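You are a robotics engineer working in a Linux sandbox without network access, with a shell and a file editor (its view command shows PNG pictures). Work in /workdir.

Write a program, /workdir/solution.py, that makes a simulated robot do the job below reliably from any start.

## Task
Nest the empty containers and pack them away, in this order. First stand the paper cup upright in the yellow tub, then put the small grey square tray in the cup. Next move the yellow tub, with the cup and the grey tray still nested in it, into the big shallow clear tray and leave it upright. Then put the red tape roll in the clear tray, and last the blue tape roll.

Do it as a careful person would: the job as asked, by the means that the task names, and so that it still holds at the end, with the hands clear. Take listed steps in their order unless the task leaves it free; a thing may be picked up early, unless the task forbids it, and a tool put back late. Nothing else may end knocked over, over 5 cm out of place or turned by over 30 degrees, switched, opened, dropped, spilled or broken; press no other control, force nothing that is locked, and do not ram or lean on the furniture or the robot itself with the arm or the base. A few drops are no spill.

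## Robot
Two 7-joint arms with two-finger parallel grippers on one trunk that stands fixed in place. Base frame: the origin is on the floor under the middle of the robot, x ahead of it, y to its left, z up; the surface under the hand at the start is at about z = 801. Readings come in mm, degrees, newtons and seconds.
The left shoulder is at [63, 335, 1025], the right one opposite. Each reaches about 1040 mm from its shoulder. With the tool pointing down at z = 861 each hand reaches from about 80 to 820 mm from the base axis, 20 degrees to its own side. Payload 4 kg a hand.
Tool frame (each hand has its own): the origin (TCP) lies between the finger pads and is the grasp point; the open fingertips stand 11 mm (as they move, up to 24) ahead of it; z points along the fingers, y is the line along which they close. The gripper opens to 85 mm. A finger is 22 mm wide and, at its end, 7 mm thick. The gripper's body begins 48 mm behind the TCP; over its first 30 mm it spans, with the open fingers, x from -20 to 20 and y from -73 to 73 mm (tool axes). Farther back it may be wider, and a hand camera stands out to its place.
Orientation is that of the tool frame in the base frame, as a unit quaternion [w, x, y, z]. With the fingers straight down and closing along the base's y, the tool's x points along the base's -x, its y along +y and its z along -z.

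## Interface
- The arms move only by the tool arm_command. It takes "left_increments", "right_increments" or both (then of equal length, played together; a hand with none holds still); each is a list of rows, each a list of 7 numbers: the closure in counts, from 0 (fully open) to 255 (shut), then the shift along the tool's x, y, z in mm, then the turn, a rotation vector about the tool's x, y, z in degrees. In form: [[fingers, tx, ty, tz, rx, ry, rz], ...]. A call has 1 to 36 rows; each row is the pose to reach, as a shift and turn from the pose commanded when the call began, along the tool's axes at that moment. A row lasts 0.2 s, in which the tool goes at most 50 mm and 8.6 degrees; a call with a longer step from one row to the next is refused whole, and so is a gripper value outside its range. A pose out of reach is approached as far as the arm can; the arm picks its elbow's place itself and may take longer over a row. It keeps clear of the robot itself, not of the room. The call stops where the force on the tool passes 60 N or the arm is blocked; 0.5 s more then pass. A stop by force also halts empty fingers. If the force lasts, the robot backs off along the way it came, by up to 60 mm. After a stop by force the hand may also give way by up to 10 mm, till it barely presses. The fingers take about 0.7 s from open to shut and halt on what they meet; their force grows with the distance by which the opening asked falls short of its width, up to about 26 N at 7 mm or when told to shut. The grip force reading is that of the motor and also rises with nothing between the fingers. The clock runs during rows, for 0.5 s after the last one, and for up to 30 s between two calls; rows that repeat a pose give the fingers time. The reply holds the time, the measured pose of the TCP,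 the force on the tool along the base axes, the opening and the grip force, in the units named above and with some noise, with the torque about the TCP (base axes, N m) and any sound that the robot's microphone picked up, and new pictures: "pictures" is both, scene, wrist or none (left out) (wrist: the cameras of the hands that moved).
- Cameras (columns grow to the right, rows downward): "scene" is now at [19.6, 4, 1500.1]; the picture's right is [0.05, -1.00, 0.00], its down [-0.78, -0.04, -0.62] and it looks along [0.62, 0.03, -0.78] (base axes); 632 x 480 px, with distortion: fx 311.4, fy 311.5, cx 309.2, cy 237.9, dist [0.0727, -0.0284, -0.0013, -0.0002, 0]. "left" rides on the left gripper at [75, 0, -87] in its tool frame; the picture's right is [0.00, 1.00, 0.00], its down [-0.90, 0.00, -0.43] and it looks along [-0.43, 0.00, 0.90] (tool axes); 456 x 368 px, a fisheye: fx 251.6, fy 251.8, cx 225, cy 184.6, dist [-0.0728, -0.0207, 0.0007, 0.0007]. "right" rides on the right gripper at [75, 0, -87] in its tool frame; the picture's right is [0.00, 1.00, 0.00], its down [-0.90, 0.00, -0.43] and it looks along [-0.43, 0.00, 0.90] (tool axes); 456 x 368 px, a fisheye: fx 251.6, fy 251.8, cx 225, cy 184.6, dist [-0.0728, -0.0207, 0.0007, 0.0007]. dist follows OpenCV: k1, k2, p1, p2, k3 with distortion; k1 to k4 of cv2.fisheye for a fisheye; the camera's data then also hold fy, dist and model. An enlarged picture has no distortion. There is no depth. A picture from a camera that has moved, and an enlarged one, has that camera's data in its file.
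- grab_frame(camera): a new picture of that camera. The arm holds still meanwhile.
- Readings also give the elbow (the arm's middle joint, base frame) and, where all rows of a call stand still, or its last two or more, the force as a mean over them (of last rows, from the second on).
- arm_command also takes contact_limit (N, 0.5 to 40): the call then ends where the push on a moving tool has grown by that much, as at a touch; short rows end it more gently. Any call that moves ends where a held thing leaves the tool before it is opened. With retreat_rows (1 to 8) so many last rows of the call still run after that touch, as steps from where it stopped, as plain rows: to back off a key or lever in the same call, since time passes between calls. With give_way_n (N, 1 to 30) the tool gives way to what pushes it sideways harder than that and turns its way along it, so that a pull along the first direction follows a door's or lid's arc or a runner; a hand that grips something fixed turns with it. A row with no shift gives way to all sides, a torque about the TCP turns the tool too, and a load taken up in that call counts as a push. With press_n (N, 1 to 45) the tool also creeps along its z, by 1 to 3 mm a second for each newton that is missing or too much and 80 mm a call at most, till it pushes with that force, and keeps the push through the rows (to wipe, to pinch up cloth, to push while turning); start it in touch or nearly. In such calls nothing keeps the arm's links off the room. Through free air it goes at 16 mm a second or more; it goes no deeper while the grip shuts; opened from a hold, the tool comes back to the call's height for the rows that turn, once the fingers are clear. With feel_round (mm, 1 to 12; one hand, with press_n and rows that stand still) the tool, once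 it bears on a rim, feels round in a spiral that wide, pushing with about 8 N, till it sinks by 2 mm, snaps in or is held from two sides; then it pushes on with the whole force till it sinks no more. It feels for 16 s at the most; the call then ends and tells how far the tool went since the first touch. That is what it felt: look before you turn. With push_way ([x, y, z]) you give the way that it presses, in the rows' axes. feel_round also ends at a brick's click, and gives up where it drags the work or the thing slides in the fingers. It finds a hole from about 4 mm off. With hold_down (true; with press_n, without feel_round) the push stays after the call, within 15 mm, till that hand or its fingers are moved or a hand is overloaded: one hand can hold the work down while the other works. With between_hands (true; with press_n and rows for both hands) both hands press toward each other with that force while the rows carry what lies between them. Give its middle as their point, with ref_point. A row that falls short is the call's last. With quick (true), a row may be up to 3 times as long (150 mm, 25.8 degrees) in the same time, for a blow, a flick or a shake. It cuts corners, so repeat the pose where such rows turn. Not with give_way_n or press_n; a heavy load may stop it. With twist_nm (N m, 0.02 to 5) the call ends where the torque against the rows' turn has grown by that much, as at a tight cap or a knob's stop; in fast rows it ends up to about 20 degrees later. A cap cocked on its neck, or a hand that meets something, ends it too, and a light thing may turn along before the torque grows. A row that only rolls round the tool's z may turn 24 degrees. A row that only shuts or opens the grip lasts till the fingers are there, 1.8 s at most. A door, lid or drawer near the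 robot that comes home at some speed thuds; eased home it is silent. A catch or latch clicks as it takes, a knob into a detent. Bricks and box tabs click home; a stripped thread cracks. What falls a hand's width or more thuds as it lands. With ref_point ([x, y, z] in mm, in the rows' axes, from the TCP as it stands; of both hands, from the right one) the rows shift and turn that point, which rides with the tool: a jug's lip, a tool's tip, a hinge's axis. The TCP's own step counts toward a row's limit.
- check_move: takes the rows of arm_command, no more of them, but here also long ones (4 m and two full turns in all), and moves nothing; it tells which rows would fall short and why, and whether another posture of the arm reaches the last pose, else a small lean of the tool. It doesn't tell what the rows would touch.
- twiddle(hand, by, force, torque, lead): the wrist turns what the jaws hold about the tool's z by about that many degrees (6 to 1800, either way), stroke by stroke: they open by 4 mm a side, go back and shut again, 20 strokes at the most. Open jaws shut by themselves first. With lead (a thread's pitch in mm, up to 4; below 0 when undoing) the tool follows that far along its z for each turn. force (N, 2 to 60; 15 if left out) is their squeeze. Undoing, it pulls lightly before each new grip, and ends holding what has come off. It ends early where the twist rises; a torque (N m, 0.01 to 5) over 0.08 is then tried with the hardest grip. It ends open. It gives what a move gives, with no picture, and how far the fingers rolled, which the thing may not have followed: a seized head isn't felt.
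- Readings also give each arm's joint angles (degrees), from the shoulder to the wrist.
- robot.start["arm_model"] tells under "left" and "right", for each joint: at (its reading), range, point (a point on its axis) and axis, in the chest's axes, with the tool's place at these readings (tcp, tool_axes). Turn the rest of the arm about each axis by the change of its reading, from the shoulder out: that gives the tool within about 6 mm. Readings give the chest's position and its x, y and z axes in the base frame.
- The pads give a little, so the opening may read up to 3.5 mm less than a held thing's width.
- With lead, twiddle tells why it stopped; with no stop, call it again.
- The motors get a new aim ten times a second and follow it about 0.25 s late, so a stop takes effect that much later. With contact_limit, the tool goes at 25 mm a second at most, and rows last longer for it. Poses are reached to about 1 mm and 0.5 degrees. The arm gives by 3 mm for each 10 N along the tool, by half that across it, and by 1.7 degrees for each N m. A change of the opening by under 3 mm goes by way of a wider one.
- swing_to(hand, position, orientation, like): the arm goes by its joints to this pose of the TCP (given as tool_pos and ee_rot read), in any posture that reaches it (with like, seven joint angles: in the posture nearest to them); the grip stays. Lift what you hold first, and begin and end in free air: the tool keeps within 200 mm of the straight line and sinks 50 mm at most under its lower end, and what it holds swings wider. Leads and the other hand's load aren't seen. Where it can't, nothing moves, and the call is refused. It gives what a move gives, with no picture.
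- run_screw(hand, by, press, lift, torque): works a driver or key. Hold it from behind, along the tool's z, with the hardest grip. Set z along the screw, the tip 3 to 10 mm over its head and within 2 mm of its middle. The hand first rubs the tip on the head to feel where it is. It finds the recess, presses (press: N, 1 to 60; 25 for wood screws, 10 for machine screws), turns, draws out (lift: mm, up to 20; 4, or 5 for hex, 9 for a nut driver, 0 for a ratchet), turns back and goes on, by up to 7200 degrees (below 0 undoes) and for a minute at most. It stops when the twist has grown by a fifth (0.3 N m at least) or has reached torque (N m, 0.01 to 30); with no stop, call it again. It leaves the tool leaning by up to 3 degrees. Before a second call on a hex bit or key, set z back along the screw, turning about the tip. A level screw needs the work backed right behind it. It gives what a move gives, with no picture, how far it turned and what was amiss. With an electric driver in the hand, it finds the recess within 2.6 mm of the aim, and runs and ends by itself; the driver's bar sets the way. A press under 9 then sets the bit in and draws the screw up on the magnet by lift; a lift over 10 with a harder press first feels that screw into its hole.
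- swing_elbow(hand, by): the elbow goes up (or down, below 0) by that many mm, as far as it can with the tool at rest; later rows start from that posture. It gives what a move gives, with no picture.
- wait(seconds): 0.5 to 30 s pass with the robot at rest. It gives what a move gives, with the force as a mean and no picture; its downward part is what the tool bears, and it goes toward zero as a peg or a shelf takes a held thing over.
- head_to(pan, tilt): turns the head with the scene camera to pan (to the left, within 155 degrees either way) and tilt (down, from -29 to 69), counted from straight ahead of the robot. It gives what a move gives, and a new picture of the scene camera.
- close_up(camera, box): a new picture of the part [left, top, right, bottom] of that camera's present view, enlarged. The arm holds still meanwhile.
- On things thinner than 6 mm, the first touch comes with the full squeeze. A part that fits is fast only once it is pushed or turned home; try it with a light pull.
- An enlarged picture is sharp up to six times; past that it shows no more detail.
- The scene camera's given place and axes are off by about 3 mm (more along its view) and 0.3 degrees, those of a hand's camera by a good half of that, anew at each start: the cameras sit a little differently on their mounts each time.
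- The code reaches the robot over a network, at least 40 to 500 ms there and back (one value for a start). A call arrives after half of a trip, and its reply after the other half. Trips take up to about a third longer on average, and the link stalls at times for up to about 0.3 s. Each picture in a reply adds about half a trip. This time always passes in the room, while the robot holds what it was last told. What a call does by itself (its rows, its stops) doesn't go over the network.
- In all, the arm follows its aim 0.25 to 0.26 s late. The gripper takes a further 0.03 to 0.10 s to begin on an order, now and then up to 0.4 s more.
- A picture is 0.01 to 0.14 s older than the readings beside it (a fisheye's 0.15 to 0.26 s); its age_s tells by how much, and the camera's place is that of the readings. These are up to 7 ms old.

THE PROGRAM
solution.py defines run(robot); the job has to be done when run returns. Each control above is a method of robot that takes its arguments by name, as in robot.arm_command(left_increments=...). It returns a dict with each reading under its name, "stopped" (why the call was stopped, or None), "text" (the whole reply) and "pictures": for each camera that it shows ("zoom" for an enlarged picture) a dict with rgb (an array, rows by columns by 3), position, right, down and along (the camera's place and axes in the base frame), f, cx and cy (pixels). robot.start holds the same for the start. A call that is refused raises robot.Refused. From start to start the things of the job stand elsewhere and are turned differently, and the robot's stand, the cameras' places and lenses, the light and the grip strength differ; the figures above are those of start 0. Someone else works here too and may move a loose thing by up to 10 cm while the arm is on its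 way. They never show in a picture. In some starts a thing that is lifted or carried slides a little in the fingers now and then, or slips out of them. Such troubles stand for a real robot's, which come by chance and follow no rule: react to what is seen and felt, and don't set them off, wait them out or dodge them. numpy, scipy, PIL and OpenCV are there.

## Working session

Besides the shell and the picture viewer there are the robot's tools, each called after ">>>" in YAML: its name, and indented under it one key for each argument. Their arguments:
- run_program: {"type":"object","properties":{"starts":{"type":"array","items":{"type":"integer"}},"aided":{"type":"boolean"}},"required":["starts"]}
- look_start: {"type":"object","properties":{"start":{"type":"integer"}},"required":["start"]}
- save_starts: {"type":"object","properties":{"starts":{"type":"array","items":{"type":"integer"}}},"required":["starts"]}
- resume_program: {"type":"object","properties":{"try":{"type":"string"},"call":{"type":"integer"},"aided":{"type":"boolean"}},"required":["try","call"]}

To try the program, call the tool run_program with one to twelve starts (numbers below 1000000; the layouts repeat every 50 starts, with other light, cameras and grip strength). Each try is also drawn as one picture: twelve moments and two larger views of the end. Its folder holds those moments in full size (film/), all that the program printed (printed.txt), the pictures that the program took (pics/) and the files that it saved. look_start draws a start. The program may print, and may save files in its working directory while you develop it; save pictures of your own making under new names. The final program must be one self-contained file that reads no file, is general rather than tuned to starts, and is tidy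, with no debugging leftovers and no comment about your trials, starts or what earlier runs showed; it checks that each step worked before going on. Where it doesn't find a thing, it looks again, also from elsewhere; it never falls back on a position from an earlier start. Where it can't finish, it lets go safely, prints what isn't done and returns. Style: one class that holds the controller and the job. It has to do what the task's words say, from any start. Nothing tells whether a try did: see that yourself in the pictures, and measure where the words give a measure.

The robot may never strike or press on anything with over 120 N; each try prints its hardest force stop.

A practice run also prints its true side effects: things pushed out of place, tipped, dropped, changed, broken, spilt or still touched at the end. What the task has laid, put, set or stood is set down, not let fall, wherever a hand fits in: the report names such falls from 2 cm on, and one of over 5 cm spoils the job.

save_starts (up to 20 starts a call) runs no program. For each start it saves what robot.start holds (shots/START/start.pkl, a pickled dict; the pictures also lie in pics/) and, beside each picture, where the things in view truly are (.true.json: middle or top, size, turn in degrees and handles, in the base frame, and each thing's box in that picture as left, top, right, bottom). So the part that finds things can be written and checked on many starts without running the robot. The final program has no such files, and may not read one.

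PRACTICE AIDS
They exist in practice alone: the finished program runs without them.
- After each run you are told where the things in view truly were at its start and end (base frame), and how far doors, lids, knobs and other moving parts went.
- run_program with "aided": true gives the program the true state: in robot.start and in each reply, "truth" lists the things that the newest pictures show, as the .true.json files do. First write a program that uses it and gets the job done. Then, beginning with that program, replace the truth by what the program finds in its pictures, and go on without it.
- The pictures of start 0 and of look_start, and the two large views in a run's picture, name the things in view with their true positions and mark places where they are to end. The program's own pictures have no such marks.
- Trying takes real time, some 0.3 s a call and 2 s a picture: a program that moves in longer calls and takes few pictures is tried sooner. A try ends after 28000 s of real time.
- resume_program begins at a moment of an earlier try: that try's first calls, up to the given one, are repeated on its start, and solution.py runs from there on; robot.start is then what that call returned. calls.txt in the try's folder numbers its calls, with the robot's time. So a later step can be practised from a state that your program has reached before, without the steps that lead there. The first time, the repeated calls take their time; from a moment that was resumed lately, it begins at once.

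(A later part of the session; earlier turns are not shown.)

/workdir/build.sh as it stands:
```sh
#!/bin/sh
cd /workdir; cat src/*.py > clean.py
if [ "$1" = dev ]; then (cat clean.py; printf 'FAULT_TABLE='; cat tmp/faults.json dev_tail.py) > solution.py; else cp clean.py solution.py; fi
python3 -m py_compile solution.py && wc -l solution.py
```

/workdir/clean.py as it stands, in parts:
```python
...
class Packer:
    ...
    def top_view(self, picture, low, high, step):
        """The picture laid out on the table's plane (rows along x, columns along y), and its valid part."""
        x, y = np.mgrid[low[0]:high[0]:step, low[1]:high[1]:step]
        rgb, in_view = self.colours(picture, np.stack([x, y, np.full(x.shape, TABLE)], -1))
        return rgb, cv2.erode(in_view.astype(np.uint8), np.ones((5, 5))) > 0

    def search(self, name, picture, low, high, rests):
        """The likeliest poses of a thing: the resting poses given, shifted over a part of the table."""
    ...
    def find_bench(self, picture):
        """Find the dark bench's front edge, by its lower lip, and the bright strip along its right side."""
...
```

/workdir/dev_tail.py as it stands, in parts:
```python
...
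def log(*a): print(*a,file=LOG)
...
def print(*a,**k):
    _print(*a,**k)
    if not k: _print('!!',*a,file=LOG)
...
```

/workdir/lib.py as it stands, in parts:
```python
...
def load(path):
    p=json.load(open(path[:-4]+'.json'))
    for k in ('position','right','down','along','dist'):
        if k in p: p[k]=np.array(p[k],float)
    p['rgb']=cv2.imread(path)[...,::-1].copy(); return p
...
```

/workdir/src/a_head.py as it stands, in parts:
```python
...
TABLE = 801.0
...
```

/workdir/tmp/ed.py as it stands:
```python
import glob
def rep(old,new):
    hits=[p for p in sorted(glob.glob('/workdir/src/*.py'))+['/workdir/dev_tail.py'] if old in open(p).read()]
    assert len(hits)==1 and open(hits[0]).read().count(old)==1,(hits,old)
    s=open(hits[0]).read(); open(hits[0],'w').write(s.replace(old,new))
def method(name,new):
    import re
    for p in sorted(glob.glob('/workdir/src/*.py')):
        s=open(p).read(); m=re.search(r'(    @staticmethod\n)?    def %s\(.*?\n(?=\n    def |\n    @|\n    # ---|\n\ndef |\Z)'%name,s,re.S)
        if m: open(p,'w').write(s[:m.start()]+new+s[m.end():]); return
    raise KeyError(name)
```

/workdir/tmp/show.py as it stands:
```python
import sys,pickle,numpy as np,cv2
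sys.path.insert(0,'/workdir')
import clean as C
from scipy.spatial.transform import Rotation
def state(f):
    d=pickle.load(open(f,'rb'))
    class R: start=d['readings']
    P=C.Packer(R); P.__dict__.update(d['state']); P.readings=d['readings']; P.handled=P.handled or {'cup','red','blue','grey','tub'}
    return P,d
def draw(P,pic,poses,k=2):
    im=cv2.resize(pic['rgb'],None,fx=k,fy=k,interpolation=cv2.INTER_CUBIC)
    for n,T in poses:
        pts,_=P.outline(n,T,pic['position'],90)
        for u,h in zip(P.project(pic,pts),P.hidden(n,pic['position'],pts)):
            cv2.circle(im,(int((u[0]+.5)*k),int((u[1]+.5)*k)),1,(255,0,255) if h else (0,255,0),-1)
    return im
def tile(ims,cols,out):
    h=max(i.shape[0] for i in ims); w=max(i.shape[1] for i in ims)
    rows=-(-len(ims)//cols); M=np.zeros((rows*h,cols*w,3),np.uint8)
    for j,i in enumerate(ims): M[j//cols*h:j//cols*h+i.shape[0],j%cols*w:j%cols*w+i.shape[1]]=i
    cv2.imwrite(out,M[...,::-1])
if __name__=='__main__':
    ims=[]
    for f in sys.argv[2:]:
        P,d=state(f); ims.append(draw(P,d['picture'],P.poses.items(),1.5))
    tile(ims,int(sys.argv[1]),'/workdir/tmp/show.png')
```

>>> run_program:
  starts: [154,159,162,164,166,167]
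  aided: true

```text
start 154: the program ran to its end; ended at 453 s after 260 calls; force stops 0; side effects: none; picture: runs/014_start154/film.png
truly, at the start (base frame, mm): paper cup middle [481.0, -162.0, 858.0], turned 22.0 degrees; count tub top [507.0, -27.0, 805.0], turned -2.0 degrees; bracket tray middle [593.0, 172.0, 809.0], turned 43.0 degrees; yellow parts tub middle [507.0, -27.0, 829.0], turned -2.0 degrees; tub tray top [860.0, -158.0, 805.0], turned -114.0 degrees; tape roll middle [711.0, 301.0, 825.0], turned -82.0 degrees; clear top tray middle [860.0, -158.0, 832.0], turned -114.0 degrees; masking tape middle [425.0, -307.0, 814.0], turned 77.0 degrees
truly, at the end (base frame, mm): paper cup middle [903.0, -69.0, 866.0], turned 122.0 degrees; count tub top [879.0, -73.0, 809.0], turned 5.0 degrees; bracket tray middle [903.0, -68.0, 872.0], turned 99.0 degrees; yellow parts tub middle [879.0, -73.0, 833.0], turned 5.0 degrees; tub tray top [860.0, -158.0, 805.0], turned -114.0 degrees; tape roll middle [899.0, -202.0, 829.0], turned -115.0 degrees; clear top tray middle [860.0, -158.0, 832.0], turned -114.0 degrees; masking tape middle [783.0, -227.0, 818.0], turned 112.0 degrees
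Looking again: the paper cup slipped out of the fingers.
Looking again: the paper cup is not where it was.
cup>tub:r17 DROP cup>None:r60 cup>tub:l17 cup>tub:l31 grey>cup:l12 tub>tray:r29 red>tray:r47 blue>tray:r15 | corner [ 336.9 -425. ] room 61 j5 65.1

start 159: the program ran to its end; ended at 861 s after 587 calls; force stops 0; side effects: none; picture: runs/014_start159/film.png
truly, at the start (base frame, mm): paper cup middle [566.0, -204.0, 858.0], turned -129.0 degrees; count tub top [484.0, 14.0, 805.0], turned -180.0 degrees; bracket tray middle [546.0, 157.0, 809.0], turned -150.0 degrees; yellow parts tub middle [484.0, 14.0, 829.0], turned -180.0 degrees; tub tray top [925.0, -246.0, 805.0], turned -92.0 degrees; tape roll middle [830.0, 135.0, 825.0], turned 54.0 degrees; clear top tray middle [925.0, -246.0, 832.0], turned -92.0 degrees; masking tape middle [476.0, -374.0, 814.0], turned -111.0 degrees
truly, at the end (base frame, mm): paper cup middle [640.0, -44.0, 878.0], turned -121.0 degrees; count tub top [615.0, -50.0, 821.0], turned -150.0 degrees; bracket tray middle [607.0, -36.0, 809.0], turned -155.0 degrees; yellow parts tub middle [615.0, -50.0, 845.0], turned -150.0 degrees; tub tray top [925.0, -246.0, 805.0], turned -92.0 degrees; tape roll middle [830.0, 135.0, 825.0], turned 54.0 degrees; clear top tray middle [925.0, -246.0, 832.0], turned -92.0 degrees; masking tape middle [476.0, -374.0, 814.0], turned -111.0 degrees
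Looking again: the yellow tub slipped out of the fingers.
Looking again: the paper cup is not where it was.
Looking again: the paper cup is not where it was.
Looking again: the yellow tub is not where it was.
Looking again: the paper cup is not where it was.
Looking again: the yellow tub is not where it was.
Looking again: the yellow tub is not where it was.
Looking again: the yellow tub is not where it was.
Looking again: the yellow tub is not where it was.
Looking again: the yellow tub is not where it was.
Looking again: the yellow tub is not where it was.
Looking again: the yellow tub is not where it was.
Not done: the paper cup has not been stood in the yellow tub.
Not done: the grey tray has not been stood in the paper cup.
Not done: the yellow tub has not been stood in the clear tray.
Not done: the red tape roll has not been stood in the clear tray.
Not done: the blue tape roll has not been stood in the clear tray.
cup>tub:l31 grey>cup:l12 tub>tray:r29 DROP cup>None:l48 cup>None:l48 tub>None:l24 tub>None:l12 cup>None:l25 cup>tub:l17 cup>tub:l17 tub>None:r15 tub>None:r15 tub>None:r15 tub>None:r15 tub>None:r15 tub>None:r15 tub>None:r15 tub>None:r15 | corner [ 345.6 -247. ] room -38 j5 53.9

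start 162: the program ran to its end; ended at 446 s after 284 calls; force stops 0; side effects: none; picture: runs/014_start162/film.png
truly, at the start (base frame, mm): paper cup middle [468.0, -373.0, 858.0], turned -10.0 degrees; count tub top [547.0, -144.0, 805.0], turned 116.0 degrees; bracket tray middle [473.0, 67.0, 809.0], turned -150.0 degrees; yellow parts tub middle [547.0, -144.0, 829.0], turned 116.0 degrees; tub tray top [934.0, -141.0, 805.0], turned 120.0 degrees; tape roll middle [704.0, 369.0, 825.0], turned 81.0 degrees; clear top tray middle [934.0, -141.0, 832.0], turned 120.0 degrees; masking tape middle [627.0, -349.0, 814.0], turned 144.0 degrees
truly, at the end (base frame, mm): paper cup middle [952.0, -252.0, 866.0], turned 15.0 degrees; count tub top [941.0, -235.0, 809.0], turned 106.0 degrees; bracket tray middle [951.0, -252.0, 871.0], turned -138.0 degrees; yellow parts tub middle [941.0, -235.0, 833.0], turned 106.0 degrees; tub tray top [936.0, -144.0, 805.0], turned 120.0 degrees; tape roll middle [971.0, -96.0, 829.0], turned 52.0 degrees; clear top tray middle [936.0, -144.0, 832.0], turned 120.0 degrees; masking tape middle [855.0, -105.0, 818.0], turned 166.0 degrees
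Looking again: the red tape roll slipped out of the fingers.
Looking again: the red tape roll slipped out of the fingers.
Looking again: the blue tape roll slipped out of the fingers.
Looking again: the blue tape roll slipped out of the fingers.
cup>tub:r17 grey>cup:r12 tub>tray:r36 red>tray:r54 DROP red>tray:r54 red>tray:r54 blue>tray:r30 blue>tray:r30 DROP blue>tray:r30 | corner [ 373.8 -429. ] room 69 j5 38.7

start 164: the program ran to its end; ended at 383 s after 252 calls; force stops 0; side effects: cup was dropped, not set down; paper cup was let fall 7 cm into its place; picture: runs/014_start164/film.png
truly, at the start (base frame, mm): paper cup middle [402.0, -37.0, 858.0], turned -91.0 degrees; count tub top [415.0, 162.0, 805.0], turned -90.0 degrees; bracket tray middle [433.0, 354.0, 809.0], turned -29.0 degrees; yellow parts tub middle [415.0, 162.0, 829.0], turned -90.0 degrees; tub tray top [801.0, -193.0, 805.0], turned 8.0 degrees; tape roll middle [797.0, 276.0, 825.0], turned 49.0 degrees; clear top tray middle [801.0, -193.0, 832.0], turned 8.0 degrees; masking tape middle [483.0, -289.0, 814.0], turned -66.0 degrees
truly, at the end (base frame, mm): paper cup middle [887.0, -219.0, 866.0], turned -165.0 degrees; count tub top [866.0, -224.0, 809.0], turned -172.0 degrees; bracket tray middle [886.0, -219.0, 870.0], turned -139.0 degrees; yellow parts tub middle [866.0, -224.0, 833.0], turned -172.0 degrees; tub tray top [801.0, -193.0, 805.0], turned 8.0 degrees; tape roll middle [745.0, -135.0, 829.0], turned 13.0 degrees; clear top tray middle [801.0, -193.0, 832.0], turned 8.0 degrees; masking tape middle [703.0, -262.0, 818.0], turned -79.0 degrees
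Looking again: the paper cup slipped out of the fingers.
Looking again: the blue tape roll is not where it was.
Looking again: the blue tape roll slipped out of the fingers.
cup>tub:l17 DROP cup>tub:l17 grey>cup:l12 tub>tray:r22 red>tray:l30 blue>tray:r15 blue>tray:r15 DROP blue>tray:r15 | corner [ 291.3 -375. ] room 84 j5 23.7

start 166: the program ran to its end; ended at 397 s after 278 calls; force stops 0; side effects: cup tipped; count tub tipped; count tub was dropped, not set down; yellow parts tub was let fall 7 cm into its place; picture: runs/014_start166/film.png
truly, at the start (base frame, mm): paper cup middle [571.0, -169.0, 858.0], turned 19.0 degrees; count tub top [498.0, 36.0, 805.0], turned 71.0 degrees; bracket tray middle [464.0, 212.0, 809.0], turned 119.0 degrees; yellow parts tub middle [498.0, 36.0, 829.0], turned 71.0 degrees; tub tray top [811.0, -203.0, 805.0], turned -91.0 degrees; tape roll middle [636.0, 328.0, 825.0], turned -166.0 degrees; clear top tray middle [811.0, -203.0, 832.0], turned -91.0 degrees; masking tape middle [418.0, -193.0, 814.0], turned 70.0 degrees
truly, at the end (base frame, mm): paper cup middle [807.0, -136.0, 844.0], turned -70.0 degrees; count tub top [734.0, -155.0, 855.0], turned 86.0 degrees; bracket tray middle [901.0, -146.0, 813.0], turned -145.0 degrees; yellow parts tub middle [758.0, -156.0, 855.0], turned 86.0 degrees; tub tray top [811.0, -203.0, 805.0], turned -91.0 degrees; tape roll middle [636.0, 328.0, 825.0], turned -166.0 degrees; clear top tray middle [811.0, -203.0, 832.0], turned -91.0 degrees; masking tape middle [418.0, -193.0, 814.0], turned 70.0 degrees
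Looking again: the yellow tub slipped out of the fingers.
Looking again: the paper cup is not where it was.
Looking again: the paper cup is not where it was.
Looking again: the paper cup is not where it was.
Looking again: the paper cup is not where it was.
Looking again: the paper cup is not where it was.
Looking again: the paper cup is not where it was.
Looking again: the paper cup is not where it was.
Looking again: the paper cup is not where it was.
Looking again: the paper cup is not where it was.
Looking again: the paper cup is not where it was.
Looking again: the paper cup is not where it was.
Not done: the paper cup has not been stood in the yellow tub.
Not done: the grey tray has not been stood in the paper cup.
Not done: the yellow tub has not been stood in the clear tray.
Not done: the red tape roll has not been stood in the clear tray.
Not done: the blue tape roll has not been stood in the clear tray.
cup>tub:l17 grey>cup:l12 tub>tray:l36 DROP cup>None:r25 cup>None:r25 cup>None:r25 cup>None:r25 cup>None:r25 cup>None:r25 cup>None:r25 cup>None:r25 cup>None:r25 cup>None:r25 cup>None:r25 | corner [ 339.1 -187. ] room 97 j5 32.7

start 167: the program ran to its end; ended at 1123 s after 666 calls; force stops 0; side effects: tape roll was dropped, not set down; tape roll was let fall 6 cm into its place; picture: runs/014_start167/film.png
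truly, at the start (base frame, mm): paper cup middle [484.0, -373.0, 858.0], turned -127.0 degrees; count tub top [527.0, 16.0, 805.0], turned 177.0 degrees; bracket tray middle [475.0, 137.0, 809.0], turned 139.0 degrees; yellow parts tub middle [527.0, 16.0, 829.0], turned 177.0 degrees; tub tray top [902.0, -89.0, 805.0], turned -103.0 degrees; tape roll middle [855.0, 199.0, 825.0], turned -74.0 degrees; clear top tray middle [902.0, -89.0, 832.0], turned -103.0 degrees; masking tape middle [419.0, -173.0, 814.0], turned 23.0 degrees
truly, at the end (base frame, mm): paper cup middle [871.0, -182.0, 866.0], turned -117.0 degrees; count tub top [852.0, -177.0, 809.0], turned 167.0 degrees; bracket tray middle [871.0, -181.0, 873.0], turned -2.0 degrees; yellow parts tub middle [852.0, -177.0, 833.0], turned 167.0 degrees; tub tray top [902.0, -89.0, 805.0], turned -103.0 degrees; tape roll middle [954.0, 9.0, 829.0], turned 88.0 degrees; clear top tray middle [902.0, -89.0, 832.0], turned -103.0 degrees; masking tape middle [855.0, -54.0, 818.0], turned 66.0 degrees
Looking again: the paper cup is not where it was.
Looking again: the grey tray slipped out of the fingers.
Looking again: the red tape roll slipped out of the fingers.
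Looking again: the red tape roll slipped out of the fingers.
Looking again: the blue tape roll slipped out of the fingers.
cup>tub:r17 cup>tub:r8 grey>cup:l12 DROP grey>cup:l12 tub>tray:r22 red>tray:r54 DROP red>tray:r40 red>tray:r40 red>tray:r40 red>tray:r40 red>tray:r40 red>tray:r40 red>tray:r40 red>tray:r40 red>tray:r40 red>tray:r40 red>tray:r40 red>tray:r40 red>tray:r40 red>tray:r54 blue>tray:l40 blue>tray:l40 | corner [ 334.7 -419. ] room 97 j5 38.2
```

```bash
cd /workdir/tmp && cat > t18.py <<'E'
from show import *
import glob
ims=[]
for s in (159,164,166,167):
    P,d=state(sorted(glob.glob(f'/workdir/runs/014_start{s}/st*.pkl'))[0]); ims.append(d['picture']['rgb'])
tile(ims,2,'/workdir/tmp/show.png')
E
python3 t18.py
```

```text
(no output)
```

View /workdir/tmp/show.png

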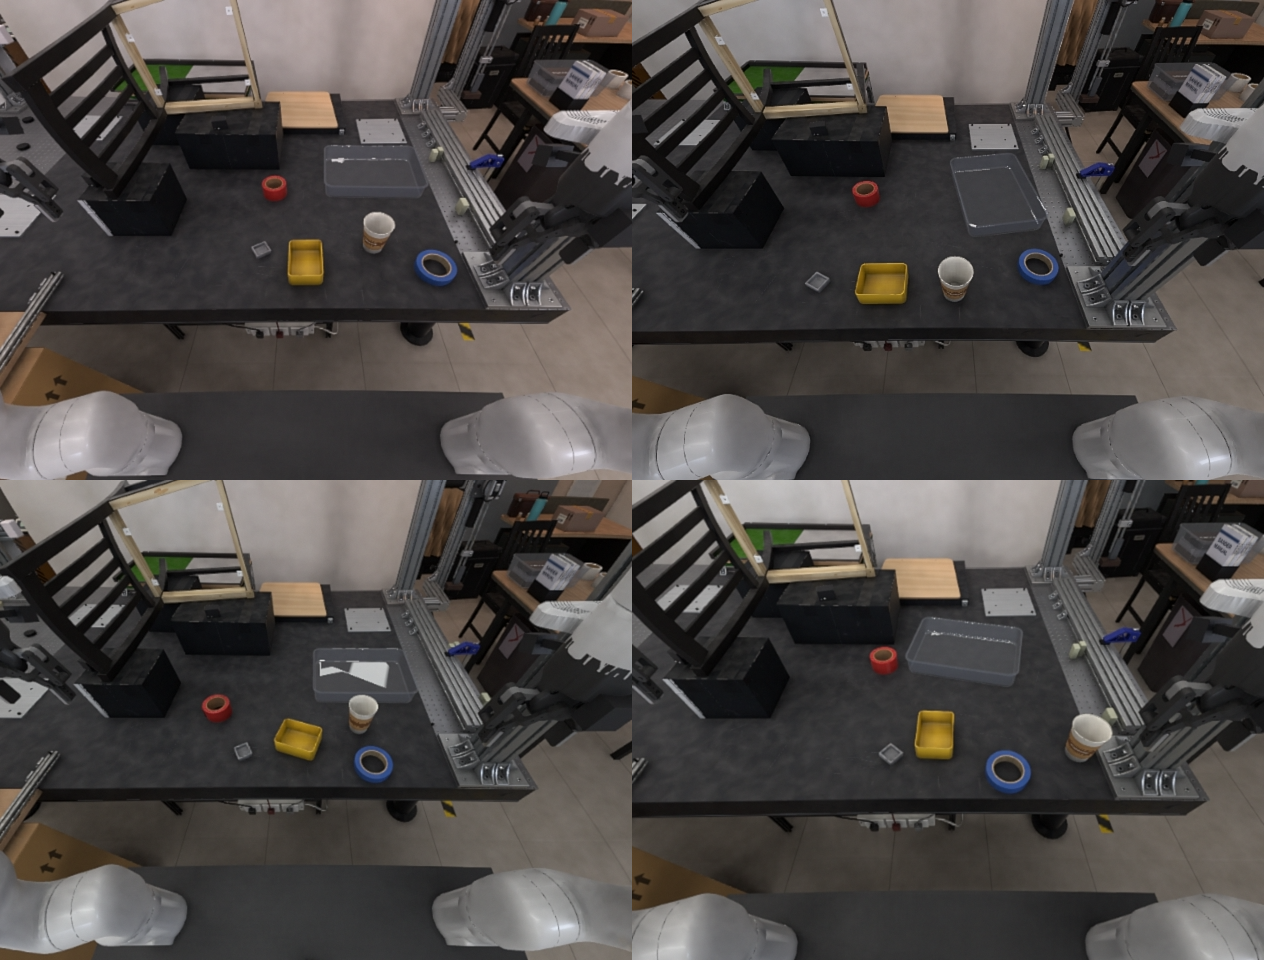

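```bash
cd /workdir/tmp && cat > t19.py <<'E'
from show import *
import glob,re
from scipy.ndimage import gaussian_filter1d
CORN=pickle.load(open('corners.pkl','rb')); cases=[]
for r in sorted(glob.glob('/workdir/runs/0*')):
    fs=sorted(glob.glob(r+'/st*.pkl'))
    if not fs: continue
    try: P,d=state(fs[0])
    except Exception: continue
    if d['picture'].get('model')!='fisheye': cases.append((r[14:],d['picture'],np.array(CORN[int(re.search(r'start(\d+)',r)[1])%50],float)))
if __name__=='__main__':
    print(len(cases)); rows=[]
    for q in (3,10,30):
        im=[]
        for n,pic,c in cases:
            v=P.top_view(pic,(c[0]+200,c[1]-220),(c[0]+1000,c[1]+480),2.0)[0].mean(2); a=np.percentile(v,q,axis=0)
            im.append(np.clip(a/np.median(a[-140:])*70,0,255)[::-1])
        rows.append(cv2.resize(np.array(im).astype(np.uint8),None,fx=1.2,fy=10,interpolation=cv2.INTER_NEAREST))
    cv2.imwrite('show.png',np.hstack(rows))
E
python3 t19.py
```

```text
37
```

View /workdir/tmp/show.png

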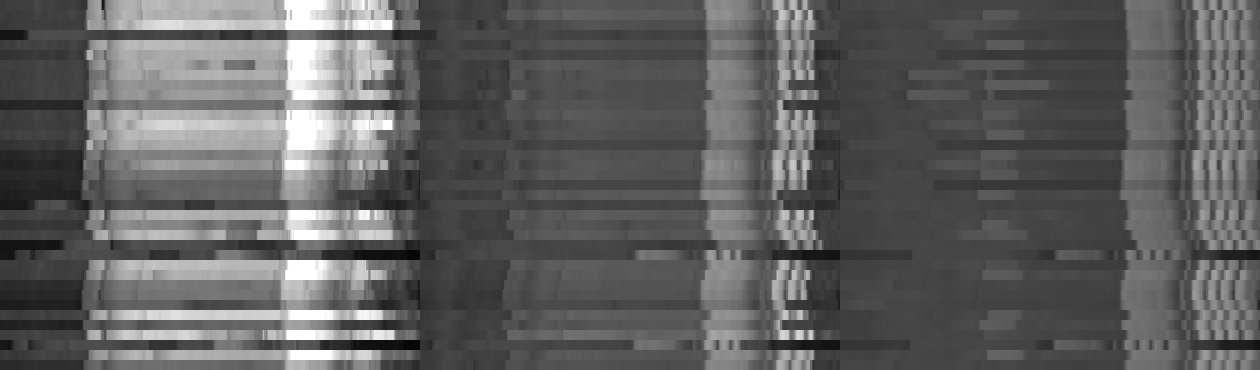

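```bash
cd /workdir/tmp && python3 - <<'E'
from ed import *
method('find_bench','''    def find_bench(self, picture):
        """Find the dark bench's front edge, by its lower lip, and the bright strip along its right side."""
        eye = picture["position"]
        view = self.top_view(picture, (110, -300), (520, 500), 2.0)[0].mean(2)
        lip = 110 + 2 * gaussian_filter1d(np.log(np.median(view, axis=1) + 8), 3, order=1).argmin()
        front = eye[0] + (lip - eye[0]) * (1 + 60 / (eye[2] - TABLE))
        view = self.top_view(picture, (front + 200, -700), (front + 1000, -100), 2.0)[0].mean(2)
        darkest = np.log(np.percentile(view, 12, axis=0) + 8)  # only the strip is bright all along
        bright = np.clip(darkest - np.median(darkest[-100:]), 0, 0.35)
        self.corner = np.array([front, -700 + 2 * gaussian_filter1d(bright, 15, order=1).argmin()])
''')
import pickle
c=pickle.load(open('corners.pkl','rb')); c[14]=(292,-375); pickle.dump(c,open('corners.pkl','wb'))
E
../build.sh dev; cat > t20.py <<'E'
from t19 import *
E=[]
for n,pic,c in cases:
    P.find_bench(pic); front=P.corner[0]
    view = P.top_view(pic, (front + 200, -700), (front + 1000, -100), 2.0)[0].mean(2)
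    d = np.log(np.percentile(view, 12, axis=0) + 8); g=-gaussian_filter1d(np.clip(d-np.median(d[-100:]),0,.35),15,order=1); k=g.argmax()
    E.append((*(P.corner-c),g.max()*1000,g[np.abs(np.arange(len(g))-k)>30].max()*1000))
np.set_printoptions(precision=0,suppress=True,linewidth=250); print(np.array(E).T)
E
python3 t20.py
```

```text
1136 solution.py
[[-10.   2.   3.   2.   8.   2.   2.   2.   2.   4.  12.   2.   1.   8.   2.   4.   3.   4.   4.  13.  -0.  -1.  -0.   4.   4.   4.  13.  -5.   6.   2.   4.   2.  13.  -2.  -1.   6.   2.]
 [  8.   6.   6.   4.   1.   4.   6.   3.   6.  -3.  10.   6.   6.   1.   4.  14.  10.  11.  14.  15.   4.   2.   8.  -2. -10.   1.   3.   7.  14.  16.  14.  -1.  11.   6.   3.  -1.   8.]
 [  9.   9.   9.   9.   9.   9.   9.   9.   9.   9.   9.   9.   9.   9.   9.   9.   9.   9.   9.   8.   9.   9.   9.   9.   9.   9.   9.   9.   9.   9.   9.   9.   8.   9.   9.   9.   9.]
 [  1.   3.   4.   3.   3.   3.   4.   3.   1.   2.   1.   3.   4.   3.   3.   5.   3.   3.   3.   1.   1.   2.   3.   4.   4.   4.   1.   2.   3.   3.   2.   3.   1.   3.   4.   2.   3.]]
```

```bash
cd /workdir && grep -n -E "PLAN|!!|INJECT|red q" runs/014_start167/log.txt | sed -n 12,75p | sed -E 's/ +/ /g' | cut -c1-190
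```

```text
88:PLAN#80 grey->cup left cost 136 lean 12 pick [415.3 244.7 832.8] place [542.7 1.5 905.5] 0.1s
105:PLAN#98 grey->cup left cost 52 lean 12 pick [542.5 1.7 985.5] place [543.9 -1.2 905.8] 0.0s
119: see#112 head red q1.00 ok [851.9 199.5 825. ] ERR [-3.1 0.5 0. ] yaw 0.0 tilt 0/0
121:PLAN#113 tub->tray right cost 83 lean 22 pick [480.1 -29.9 861.4] place [ 794.6 -212.9 865.4] 3.5s
143:PLAN#132 tub->tray right cost 30 lean 28 pick [ 793.9 -211.1 942.2] place [ 794.6 -213. 866.7] 1.0s
155: see#144 head red q1.00 ok [851.6 199.1 825. ] ERR [-3.4 0.1 0. ] yaw 0.0 tilt 0/0
157:PLAN#145 red->tray right cost 101 lean 54 pick [826.7 225.9 853.2] place [941.5 -32.5 857.2] 0.6s
162: see#151 right red q0.98 ok [854.9 199.3 825. ] ERR [-0.1 0.3 0. ] yaw 0.0 tilt 0/0
165: see#155 right red q1.00 ok [855.3 198.9 825. ] ERR [ 0.3 -0.1 0. ] yaw 0.0 tilt 0/0
171: load#162 red q0.96 before [855.9 198.7 856.7] ERR [ 1.9 -2.3 -0.3] yaw 0.0 tilt 0/1 after [855.5 200.4 856.5] ERR [ 1.5 -0.6 -0.5] yaw 0.0 tilt 2/1
172:INJECT red [897.7 97.2 943. ]
174:!! Looking again: the red tape roll slipped out of the fingers.
184: see#175 head red q0.96 ok [910. -45.3 829. ] ERR [-0. 0.7 0. ] yaw 0.0 tilt 0/180
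186:PLAN#176 red->tray right cost 76 lean 40 pick [891. -14.2 855.5] place [864.2 -14.3 855.5] 0.5s
192: see#180 right red q1.00 ok [909.7 -45.2 829. ] ERR [-0.3 0.8 0. ] yaw 0.0 tilt 0/180
198: see#184 right red q1.00 ok [909.8 -45.9 829. ] ERR [-0.2 0.1 0. ] yaw 0.0 tilt 0/180
204: load#191 red q0.97 before [910.1 -44.9 907.8] ERR [ 1.1 -1.9 -1.2] yaw 0.0 tilt 0/180 after [909.8 -43.9 907.2] ERR [ 0.8 -0.9 -1.8] yaw 0.0 tilt 1/180
209: load#194 red q0.99 before [881.1 -45.9 908.7] ERR [ 0.1 -0.9 -1.3] yaw 0.0 tilt 1/179 after [880.8 -45.6 909.3] ERR [-0.2 -0.6 -0.7] yaw 0.0 tilt 1/179
213:PLAN#194 red->tray right cost 17 lean 41 pick [865.1 -14.1 935.8] place [865.6 -16.3 855.7] 0.2s
225: see#206 head red q1.00 ok [880.5 -47.5 829. ] ERR [0.5 0.5 0. ] yaw 0.0 tilt 0/180
227:PLAN#207 red->tray right cost 69 lean 40 pick [864.9 -14.6 855.5] place [863.9 -14.8 855.5] 0.5s
233: see#211 right red q1.00 ok [880.2 -46.9 829. ] ERR [0.2 1.1 0. ] yaw 0.0 tilt 0/180
239: see#215 right red q1.00 ok [880.4 -47.4 829. ] ERR [0.4 0.6 0. ] yaw 0.0 tilt 0/180
245: load#222 red q0.97 before [879. -47.5 909.9] ERR [ 1. -2.5 -1.1] yaw 0.0 tilt 0/180 after [878.9 -46.5 909.2] ERR [ 0.9 -1.5 -1.8] yaw 0.0 tilt 1/180
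250: load#225 red q1.00 before [880.3 -46.4 916. ] ERR [ 1.3 -1.4 -2. ] yaw 0.0 tilt 1/180 after [880. -46. 916.7] ERR [ 1. -1. -1.3] yaw 0.0 tilt 1/180
254:PLAN#225 red->tray right cost 17 lean 40 pick [865. -14.5 942.2] place [866.8 -16.3 854.6] 0.2s
266: see#237 head red q1.00 ok [882.4 -46.9 829. ] ERR [0.4 0.1 0. ] yaw 0.0 tilt 0/180
268:PLAN#238 red->tray right cost 69 lean 40 pick [866.6 -14. 855.5] place [863.9 -14.8 855.5] 0.5s
274: see#242 right red q1.00 ok [882.5 -46.5 829. ] ERR [0.5 0.5 0. ] yaw 0.0 tilt 0/180
280: see#246 right red q1.00 ok [882.2 -47.1 829. ] ERR [ 0.2 -0.1 0. ] yaw 0.0 tilt 0/180
286: load#253 red q0.98 before [881.8 -46.8 910. ] ERR [ 0.8 -1.8 -1. ] yaw 0.0 tilt 0/180 after [881.7 -45.8 909.3] ERR [ 0.7 -0.8 -1.7] yaw 0.0 tilt 1/180
291: load#256 red q0.99 before [878.6 -46. 915.7] ERR [ 0.6 -1. -1.3] yaw 0.0 tilt 1/180 after [878.1 -45.6 916. ] ERR [ 0.1 -0.6 -1. ] yaw 0.0 tilt 1/180
295:PLAN#256 red->tray right cost 18 lean 41 pick [863.2 -14.1 942.3] place [866.5 -16.1 855.4] 0.3s
307: see#268 head red q1.00 ok [882.3 -48.1 829. ] ERR [ 0.3 -0.1 0. ] yaw 0.0 tilt 0/180
309:PLAN#269 red->tray right cost 68 lean 40 pick [866.2 -15.4 855.5] place [863.7 -14.8 855.5] 0.4s
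315: see#273 right red q1.00 ok [882.4 -47.7 829. ] ERR [0.4 0.3 0. ] yaw 0.0 tilt 0/180
321: see#277 right red q1.00 ok [882.6 -47.9 829. ] ERR [0.6 0.1 0. ] yaw 0.0 tilt 0/180
327: load#284 red q0.96 before [883.8 -49.4 907.6] ERR [ 2.8 -1.4 -0.4] yaw 0.0 tilt 0/180 after [882.4 -48.8 906.2] ERR [ 1.4 -0.8 -1.8] yaw 0.0 tilt 1/180
332: load#287 red q0.99 before [879.3 -44.6 914.5] ERR [ 0.3 -1.6 -1.5] yaw 0.0 tilt 2/180 after [878.9 -44. 915.3] ERR [-0.1 -1. -0.7] yaw 0.0 tilt 1/180
336:PLAN#287 red->tray right cost 17 lean 41 pick [863. -12.8 943.2] place [865.3 -16.4 856.8] 0.2s
348: see#299 head red q1.00 ok [880.7 -46.1 829. ] ERR [ 0.7 -0.1 0. ] yaw 0.0 tilt 0/180
350:PLAN#300 red->tray right cost 69 lean 40 pick [865.1 -13.1 855.5] place [864. -14.9 855.5] 0.7s
356: see#304 right red q1.00 ok [880.5 -45.5 829. ] ERR [0.5 0.5 0. ] yaw 0.0 tilt 0/180
362: see#308 right red q1.00 ok [880.5 -46.1 829. ] ERR [ 0.5 -0.1 0. ] yaw 0.0 tilt 0/180
368: load#315 red q0.96 before [881.5 -46.9 907.2] ERR [ 1.5 -1.9 -0.8] yaw 0.0 tilt 0/180 after [880.5 -46. 905.4] ERR [ 0.5 -1. -2.6] yaw 0.0 tilt 1/180
373: load#318 red q0.99 before [879. -45.7 913.9] ERR [ 1. -0.7 -2.1] yaw 0.0 tilt 1/180 after [878.5 -45.2 915. ] ERR [ 0.5 -0.2 -1. ] yaw 0.0 tilt 1/180
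377:PLAN#318 red->tray right cost 17 lean 41 pick [862.9 -14.2 943.1] place [865.1 -16.6 856.6] 0.3s
389: see#330 head red q1.00 ok [882.7 -46.7 829. ] ERR [-0.3 0.3 0. ] yaw 0.0 tilt 0/180
391:PLAN#331 red->tray right cost 69 lean 40 pick [867.1 -13.7 855.5] place [863.9 -14.9 855.5] 0.5s
397: see#335 right red q1.00 ok [882.6 -46.5 829. ] ERR [-0.4 0.5 0. ] yaw 0.0 tilt 0/180
403: see#339 right red q1.00 ok [882.6 -46.7 829. ] ERR [-0.4 0.3 0. ] yaw 0.0 tilt 0/180
409: load#346 red q0.98 before [882.4 -45.6 909.4] ERR [-0.6 -2.6 -0.6] yaw 0.0 tilt 0/180 after [883.5 -43.8 908.2] ERR [ 0.5 -0.8 -1.8] yaw 0.0 tilt 1/180
414: load#349 red q0.99 before [880.3 -47.1 914.2] ERR [ 0.3 -0.1 -1.8] yaw 0.0 tilt 1/179 after [879.8 -46.8 915. ] ERR [-0.2 0.2 -1. ] yaw 0.0 tilt 1/179
418:PLAN#349 red->tray right cost 17 lean 40 pick [863.7 -16.1 943.7] place [865.6 -15.9 857. ] 0.2s
430: see#361 head red q1.00 ok [885.7 -46.5 829. ] ERR [-0.3 0.5 0. ] yaw 0.0 tilt 0/180
432:PLAN#362 red->tray right cost 70 lean 40 pick [864.9 -16.5 855.5] place [863.8 -14.9 855.5] 0.5s
438: see#366 right red q1.00 ok [885.9 -46. 829. ] ERR [-0.1 1. 0. ] yaw 0.0 tilt 0/180
444: see#370 right red q1.00 ok [885.7 -46.6 829. ] ERR [-0.3 0.4 0. ] yaw 0.0 tilt 0/180
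450: load#377 red q0.98 before [885.1 -46.7 909.3] ERR [ 2.1 -1.7 -0.7] yaw 0.0 tilt 0/180 after [884.2 -46.1 907.7] ERR [ 1.2 -1.1 -2.3] yaw 0.0 tilt 1/180
455: load#380 red q1.00 before [879.8 -46.5 914.3] ERR [ 0.8 -1.5 -2.7] yaw 0.0 tilt 1/179 after [879.4 -46.1 915.2] ERR [ 0.4 -1.1 -1.8] yaw 0.0 tilt 1/179
459:PLAN#380 red->tray right cost 16 lean 41 pick [863.1 -14.9 942.3] place [865. -16.6 856.2] 0.2s
471: see#392 head red q0.99 ok [882.3 -46.5 829. ] ERR [ 0.3 -0.5 0. ] yaw 0.0 tilt 0/180
473:PLAN#393 red->tray right cost 69 lean 40 pick [866.9 -13.4 855.5] place [863.8 -14.8 855.5] 0.5s
479: see#397 right red q1.00 ok [882.4 -46.1 829. ] ERR [ 0.4 -0.1 0. ] yaw 0.0 tilt 0/180
```

```bash
cd /workdir && sed -n '172,228p' runs/014_start167/log.txt | sed -E 's/ +/ /g' | cut -c1-170 | grep -v -E "^ #|load#"; grep -n -B3 -A16 '!! L.*red' runs/014_start167/log.txt | tail -22 | sed -E 's/ +/ /g' | cut -c1-220
```

```text
INJECT red [897.7 97.2 943. ]
!! Looking again: the red tape roll slipped out of the fingers.
ROUND 165
 see#172 head tray q0.99 ok [901.5 -88.5 832. ] ERR [-0.5 0.5 0. ] yaw 0.4 tilt 0/0
 see#173 head tub q1.00 ok [ 852. -176.6 832.5] ERR [ 0. 0.4 -0.5] yaw 0.1 tilt 0/0
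 see#174 head cup q0.94 ok [ 873.4 -181.7 865. ] ERR [ 2.4 0.3 -1. ] yaw 0.0 tilt 0/0
 see#175 head red q0.96 ok [910. -45.3 829. ] ERR [-0. 0.7 0. ] yaw 0.0 tilt 0/180
 see#176 head blue q1.00 ok [ 420. -173.6 813.5] ERR [ 1. -0.6 -0.5] yaw 0.0 tilt 0/0
PLAN#176 red->tray right cost 76 lean 40 pick [891. -14.2 855.5] place [864.2 -14.3 855.5] 0.5s
 see#180 right tray q0.99 ok [902.6 -88.6 832. ] ERR [0.6 0.4 0. ] yaw 0.2 tilt 0/0
 see#180 right tub q0.20 NO [ 852.6 -189.7 832.5] ERR [ 0.6 -12.7 -0.5] yaw 76.1 tilt 0/0
 see#180 right cup q0.64 NO [ 871.5 -182.6 865. ] ERR [ 0.5 -0.6 -1. ] yaw 0.0 tilt 0/0
 see#180 right red q1.00 ok [909.7 -45.2 829. ] ERR [-0.3 0.8 0. ] yaw 0.0 tilt 0/180
 see#184 right tray q0.99 ok [902.4 -88.9 832. ] ERR [0.4 0.1 0. ] yaw 0.3 tilt 0/0
 see#184 right tub q0.50 NO [ 856.6 -189.9 832.5] ERR [ 4.6 -12.9 -0.5] yaw 80.6 tilt 0/0
 see#184 right cup q0.43 NO [ 872.5 -184.8 865. ] ERR [ 1.5 -2.8 -1. ] yaw 0.0 tilt 0/0
 see#184 right red q1.00 ok [909.8 -45.9 829. ] ERR [-0.2 0.1 0. ] yaw 0.0 tilt 0/180
 see#191 right tray q1.00 ok [902.5 -88.6 832. ] ERR [0.5 0.4 0. ] yaw 0.2 tilt 0/0
 see#191 right tub q0.26 NO [ 857.2 -197.9 832.5] ERR [ 5.2 -20.9 -0.5] yaw 78.1 tilt 0/0
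 see#191 right cup q0.44 NO [ 871.5 -183.3 865. ] ERR [ 0.5 -1.3 -1. ] yaw 0.0 tilt 0/0
 see#194 right tray q0.97 ok [902.5 -89.1 832. ] ERR [ 0.5 -0.1 0. ] yaw 0.4 tilt 0/0
 see#194 right tub q0.40 NO [ 850. -172.3 832.5] ERR [-2. 4.7 -0.5] yaw -6.6 tilt 0/0
 see#194 right cup q0.89 ok [ 872. -182.7 865. ] ERR [ 1. -0.7 -1. ] yaw 0.0 tilt 0/0
PLAN#194 red->tray right cost 17 lean 41 pick [865.1 -14.1 935.8] place [865.6 -16.3 855.7] 0.2s
ROUND 199
 see#203 head tray q0.99 ok [901.2 -89. 832. ] ERR [-0.8 0. 0. ] yaw 0.4 tilt 0/0
 see#204 head tub q1.00 ok [ 852.1 -177. 832.5] ERR [ 0.1 -0. -0.5] yaw 0.1 tilt 0/0
 see#205 head cup q0.93 ok [ 873.3 -182. 865. ] ERR [ 2.3 -0. -1. ] yaw 0.0 tilt 0/0
 see#206 head red q1.00 ok [880.5 -47.5 829. ] ERR [0.5 0.5 0. ] yaw 0.0 tilt 0/180
 see#207 head blue q1.00 ok [ 419.8 -174. 813.5] ERR [ 0.8 -1. -0.5] yaw 0.0 tilt 0/0
PLAN#207 red->tray right cost 69 lean 40 pick [864.9 -14.6 855.5] place [863.9 -14.8 855.5] 0.5s
190- see#180 right tub q0.20 NO [ 852.6 -189.7 832.5] ERR [ 0.6 -12.7 -0.5] yaw 76.1 tilt 0/0
--
698- see#563 right tub q0.40 NO [ 851.7 -178.9 832.5] ERR [-0.3 -1.9 -0.5] yaw 0.7 tilt 0/0
699- see#563 right cup q0.84 ok [ 871.7 -182.3 865. ] ERR [ 0.7 -0.3 -1. ] yaw 0.0 tilt 0/0
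700- #564 arm_com right n5 cl [864.1 -14.5 944. ] w0.2 F[0.0, 0.2, 0.6] q[ 22 58 -3 44 10 38 -11] stray 11 room 194 t958.5 
701:!! Looking again: the red tape roll slipped out of the fingers.
702-ROUND 564
703- #565 arm_com right n2 cl [863.9 -14.6 943.9] w10.0 F[-0.8, -0.6, -0.1] q[ 21 58 -4 44 10 38 -10] stray 12 room 192 t959.8 
704- #566 arm_com right n10 cl [ 612.5 -175.1 1036.1] w10.0 F[-0.3, 0.1, 0.1] q[ 14 22 -5 86 6 50 -10] stray 13 room 167 t962.7 
705- #567 arm_com right n10 cl [ 274.8 -290.6 1183.4] w10.0 F[0.3, 0.4, -0.5] q[ 7 -14 -2 93 0 99 -9] stray 2 room 163 t965.3 
706- #568 arm_com right n1 cl [ 236.8 -300.9 1200.3] w10.0 F[-0.2, 0.1, -0.3] q[ 7 -17 -1 92 0 105 -8] stray 1 room 174 t966.3 
707- see#570 head tray q0.99 ok [901.3 -89. 832. ] ERR [-0.7 -0. 0. ] yaw 0.4 tilt 0/0
708- see#571 head tub q1.00 ok [ 852.4 -177.1 832.5] ERR [ 0.4 -0.1 -0.5] yaw 0.1 tilt 0/0
709- see#572 head cup q0.94 ok [ 873.3 -182. 865. ] ERR [ 2.3 -0. -1. ] yaw 0.0 tilt 0/0
710- see#573 head red q0.96 ok [943.3 30.6 829. ] ERR [-0.7 -0.4 0. ] yaw 0.0 tilt 0/180
711- see#574 head blue q1.00 ok [ 419.9 -174.1 813.5] ERR [ 0.9 -1.1 -0.5] yaw 0.0 tilt 0/0
712-PLAN#574 red->tray right cost 103 lean 54 pick [948.9 -5.6 857.2] place [958.3 -26.3 857.2] 0.4s
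713- #575 arm_com right n10 cl [ 575.3 -206.1 1026.1] w41.9 F[-0.4, 0.5, 0.7] q[11 16 -4 96 4 44 -9] stray 14 room 158 t972.5 
714- #576 arm_com right n10 cl [905.4 -29.3 974.7] w41.9 F[-0.1, 0.4, 0.5] q[19 57 -3 48 9 24 -8] stray 12 room 181 t975.1 
715- #577 arm_com right n1 cl [938.7 -10.5 967.5] w41.9 F[0.3, 0.1, 1.4] q[19 64 -3 38 9 24 -7] stray 11 room 184 t976.0 
716- see#579 right tray q0.98 ok [902.7 -89. 832. ] ERR [ 0.7 -0. 0. ] yaw 0.1 tilt 0/0
717- see#579 right tub q0.06 NO [ 893.3 -182. 871.7] ERR [41.3 -5. 38.7] yaw -7.4 tilt 85/0
```

```bash
cd /workdir && grep -B1 -A0 -E "!! L|INJECT" runs/014_start162/log.txt | sed -E 's/ +/ /g' | cut -c1-100;  grep -E "head (red|blue)" runs/014_start162/log.txt | sed -E 's/ +/ /g' | cut -c1-70 | tail -14; grep -B1 -A12 -E "!! L.*blue" runs/014_start167/log.txt | sed -E 's/ +/ /g' | cut -c1-100; grep -h -B1 -E "!! L.*slipped" runs/0{09,10,11,12}*/log.txt | sed -E 's/ +/ /g' | cut -c1-100
```

```text
 #126 arm_com right n10 cl [861.3 143.7 892.7] w18.7 F[-0.1, -0.2, -0.9] q[ 28 68 -10 44 30 17 -24] 
INJECT red [892.9 71.3 945.3]
 #129 arm_com right n2 cl [890.7 72.5 945.5] w0.0 F[0.1, 0.7, -0.6] q[ 23 63 -12 45 32 21 -24] stray
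!! Looking again: the red tape roll slipped out of the fingers.
--
 #155 arm_com right n4 cl [868.6 130.7 941.4] w0.0 F[0.8, 0.3, 0.7] q[ 27 65 -15 41 39 23 -30] stray
!! Looking again: the red tape roll slipped out of the fingers.
--
 #214 arm_com right n10 cl [ 721.2 -209.7 910.4] w0.0 F[-0.5, 0.3, 0.1] q[ 3 38 -11 87 13 25 -8] str
!! Looking again: the blue tape roll slipped out of the fingers.
--
 load#238 blue q1.00 before [ 676.8 -308.6 846.2] ERR [-1.2 0.4 -0.8] yaw 0.0 tilt 0/0 after [ 678.3
INJECT blue [ 808.9 -182.1 924.9]
 #241 arm_com right n2 cl [ 808.1 -181.4 925.3] w0.2 F[1.1, -1.1, 0.9] q[ 9 48 -6 63 7 39 -5] stray 
!! Looking again: the blue tape roll slipped out of the fingers.
 see#107 head red q1.00 ok [703. 370.8 825. ] ERR [-1. 1.8 0. ] yaw 0.
 see#108 head blue q1.00 ok [ 626.2 -351.2 813.5] ERR [-0.8 -2.2 -0.5]
 see#140 head red q1.00 ok [889.7 101.2 825. ] ERR [ 0.7 -0.8 0. ] yaw
 see#141 head blue q1.00 ok [ 627. -352.2 813.5] ERR [ 0. -3.2 -0.5] y
 see#165 head red q0.99 ok [888.1 119.7 825. ] ERR [ 0.1 -0.3 0. ] yaw
 see#166 head blue q1.00 ok [ 626.4 -351.8 813.5] ERR [-0.6 -2.8 -0.5]
 see#197 head red q1.00 ok [972.2 -96.5 829. ] ERR [ 1.2 -0.5 0. ] yaw
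 see#198 head blue q1.00 ok [ 626.6 -351.4 813.5] ERR [-0.4 -2.4 -0.5]
 see#222 head red q1.00 ok [972.8 -94.8 829. ] ERR [1.8 1.2 0. ] yaw 0
 see#223 head blue q0.97 ok [ 677.1 -308.2 813.5] ERR [ 0.1 -0.2 -0.5]
 see#252 head red q1.00 ok [972.7 -94.6 829. ] ERR [1.7 1.4 0. ] yaw 0
 see#253 head blue q0.83 ok [ 846. -117.1 817.5] ERR [ 1. 0.9 -0.5] ya
 see#283 head red q1.00 ok [971.9 -95.3 829. ] ERR [0.9 0.7 0. ] yaw 0
 see#284 head blue q1.00 ok [ 855.2 -104.9 817.5] ERR [ 0.2 0.1 -0.5] 
 #623 arm_com left n10 cl [ 650.4 -106.7 882. ] w0.0 F[0.6, 2.1, 1.2] q[ 39 45 0 85 29 11 -36] stray
!! Looking again: the blue tape roll slipped out of the fingers.
ROUND 623
 #624 arm_com left n2 cl [ 647.9 -108.9 880.4] w9.8 F[-0.6, 0.1, -0.8] q[ 39 45 0 86 29 11 -36] stra
 #625 arm_com left n10 cl [620.6 179.9 980.7] w9.8 F[0.3, -0.9, -1.0] q[ 3 25 -17 94 15 37 -8] stray
 #626 arm_com left n10 cl [ 390.7 427.8 1151.9] w9.8 F[0.1, 0.1, 0.0] q[-26 1 -9 86 0 88 20] stray 5
 #627 arm_com left n2 cl [ 331.4 449.8 1190.2] w9.8 F[-0.2, -0.5, -0.4] q[-29 -2 -5 82 0 100 24] str
 see#629 head tray q0.99 ok [900.9 -88.3 832. ] ERR [-1.1 0.7 0. ] yaw 0.4 tilt 0/0
 see#630 head tub q1.00 ok [ 852.4 -176.5 832.5] ERR [ 0.4 0.5 -0.5] yaw 0.1 tilt 0/0
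 see#631 head cup q0.93 ok [ 872.8 -181.3 865. ] ERR [ 1.8 0.7 -1. ] yaw 0.0 tilt 0/0
 see#632 head red q1.00 ok [953.3 10.1 829. ] ERR [-0.7 1.1 0. ] yaw 0.0 tilt 0/180
 see#633 head blue q0.96 ok [ 527.2 -172.2 813.5] ERR [ 0.2 -0.2 -0.5] yaw 0.0 tilt 0/0
PLAN#633 blue->tray left cost 124 lean 40 pick [ 556.3 -135.7 833.5] place [856.6 -6.7 837.5] 0.2s
 #634 arm_com left n10 cl [547.5 203.9 993.7] w44.6 F[0.7, 0.5, -0.1] q[ -6 18 -23 101 6 41 7] stray
 #26 arm_com left n10 cl [485.1 122.3 999.4] w0.2 F[-0.1, -0.6, 0.6] q[ 22 14 -3 102 -2 47 -19] stra
!! Looking again: the paper cup slipped out of the fingers.
--
 #95 arm_com right n10 cl [610.8 -85.2 951.8] w0.0 F[0.5, -2.4, -0.6] q[ 41 30 6 97 41 34 -77] stray
!! Looking again: the yellow tub slipped out of the fingers.
--
 #57 arm_com left n10 cl [632.9 52.2 947.5] w0.1 F[-0.5, -0.6, -0.7] q[ 17 39 -17 72 15 55 16] stray
!! Looking again: the grey tray slipped out of the fingers.
--
 #27 arm_com right n2 cl [581.6 -24.3 991.2] w0.0 F[-0.2, -0.4, 0.2] q[26 31 -7 77 4 55 26] stray 20
!! Looking again: the paper cup slipped out of the fingers.
--
 #125 arm_com right n2 cl [ 855. -148.6 945.2] w0.1 F[0.2, 0.0, 0.6] q[ 7 51 -10 60 7 30 1] stray 31
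!! Looking again: the red tape roll slipped out of the fingers.
--
 #148 arm_com right n4 cl [ 470.8 -370.4 915.2] w0.2 F[-0.3, 0.0, 0.0] q[ -5 15 0 119 3 32 -8] stray
!! Looking again: the blue tape roll slipped out of the fingers.
--
 #124 arm_com right n2 cl [842.2 100.9 883.2] w0.0 F[0.2, 0.2, 0.2] q[27 63 -5 49 10 20 -6] stray 19
!! Looking again: the red tape roll slipped out of the fingers.
--
 #155 arm_com right n10 cl [ 564.6 -237.7 871.8] w0.0 F[-0.4, 0.5, 0.0] q[ 4 31 -13 103 23 35 -39] s
!! Looking again: the blue tape roll slipped out of the fingers.
--
 #179 arm_com right n10 cl [ 653.7 -214.6 928.3] w0.0 F[-0.9, -0.8, -0.6] q[ -6 38 -26 80 15 50 7] s
!! Looking again: the blue tape roll slipped out of the fingers.
--
 #204 arm_com right n2 cl [ 572.8 -214.9 867.2] w20.4 F[0.4, 0.8, -0.3] q[ 6 32 -10 102 12 32 -14] s
!! Looking again: the blue tape roll slipped out of the fingers.
```

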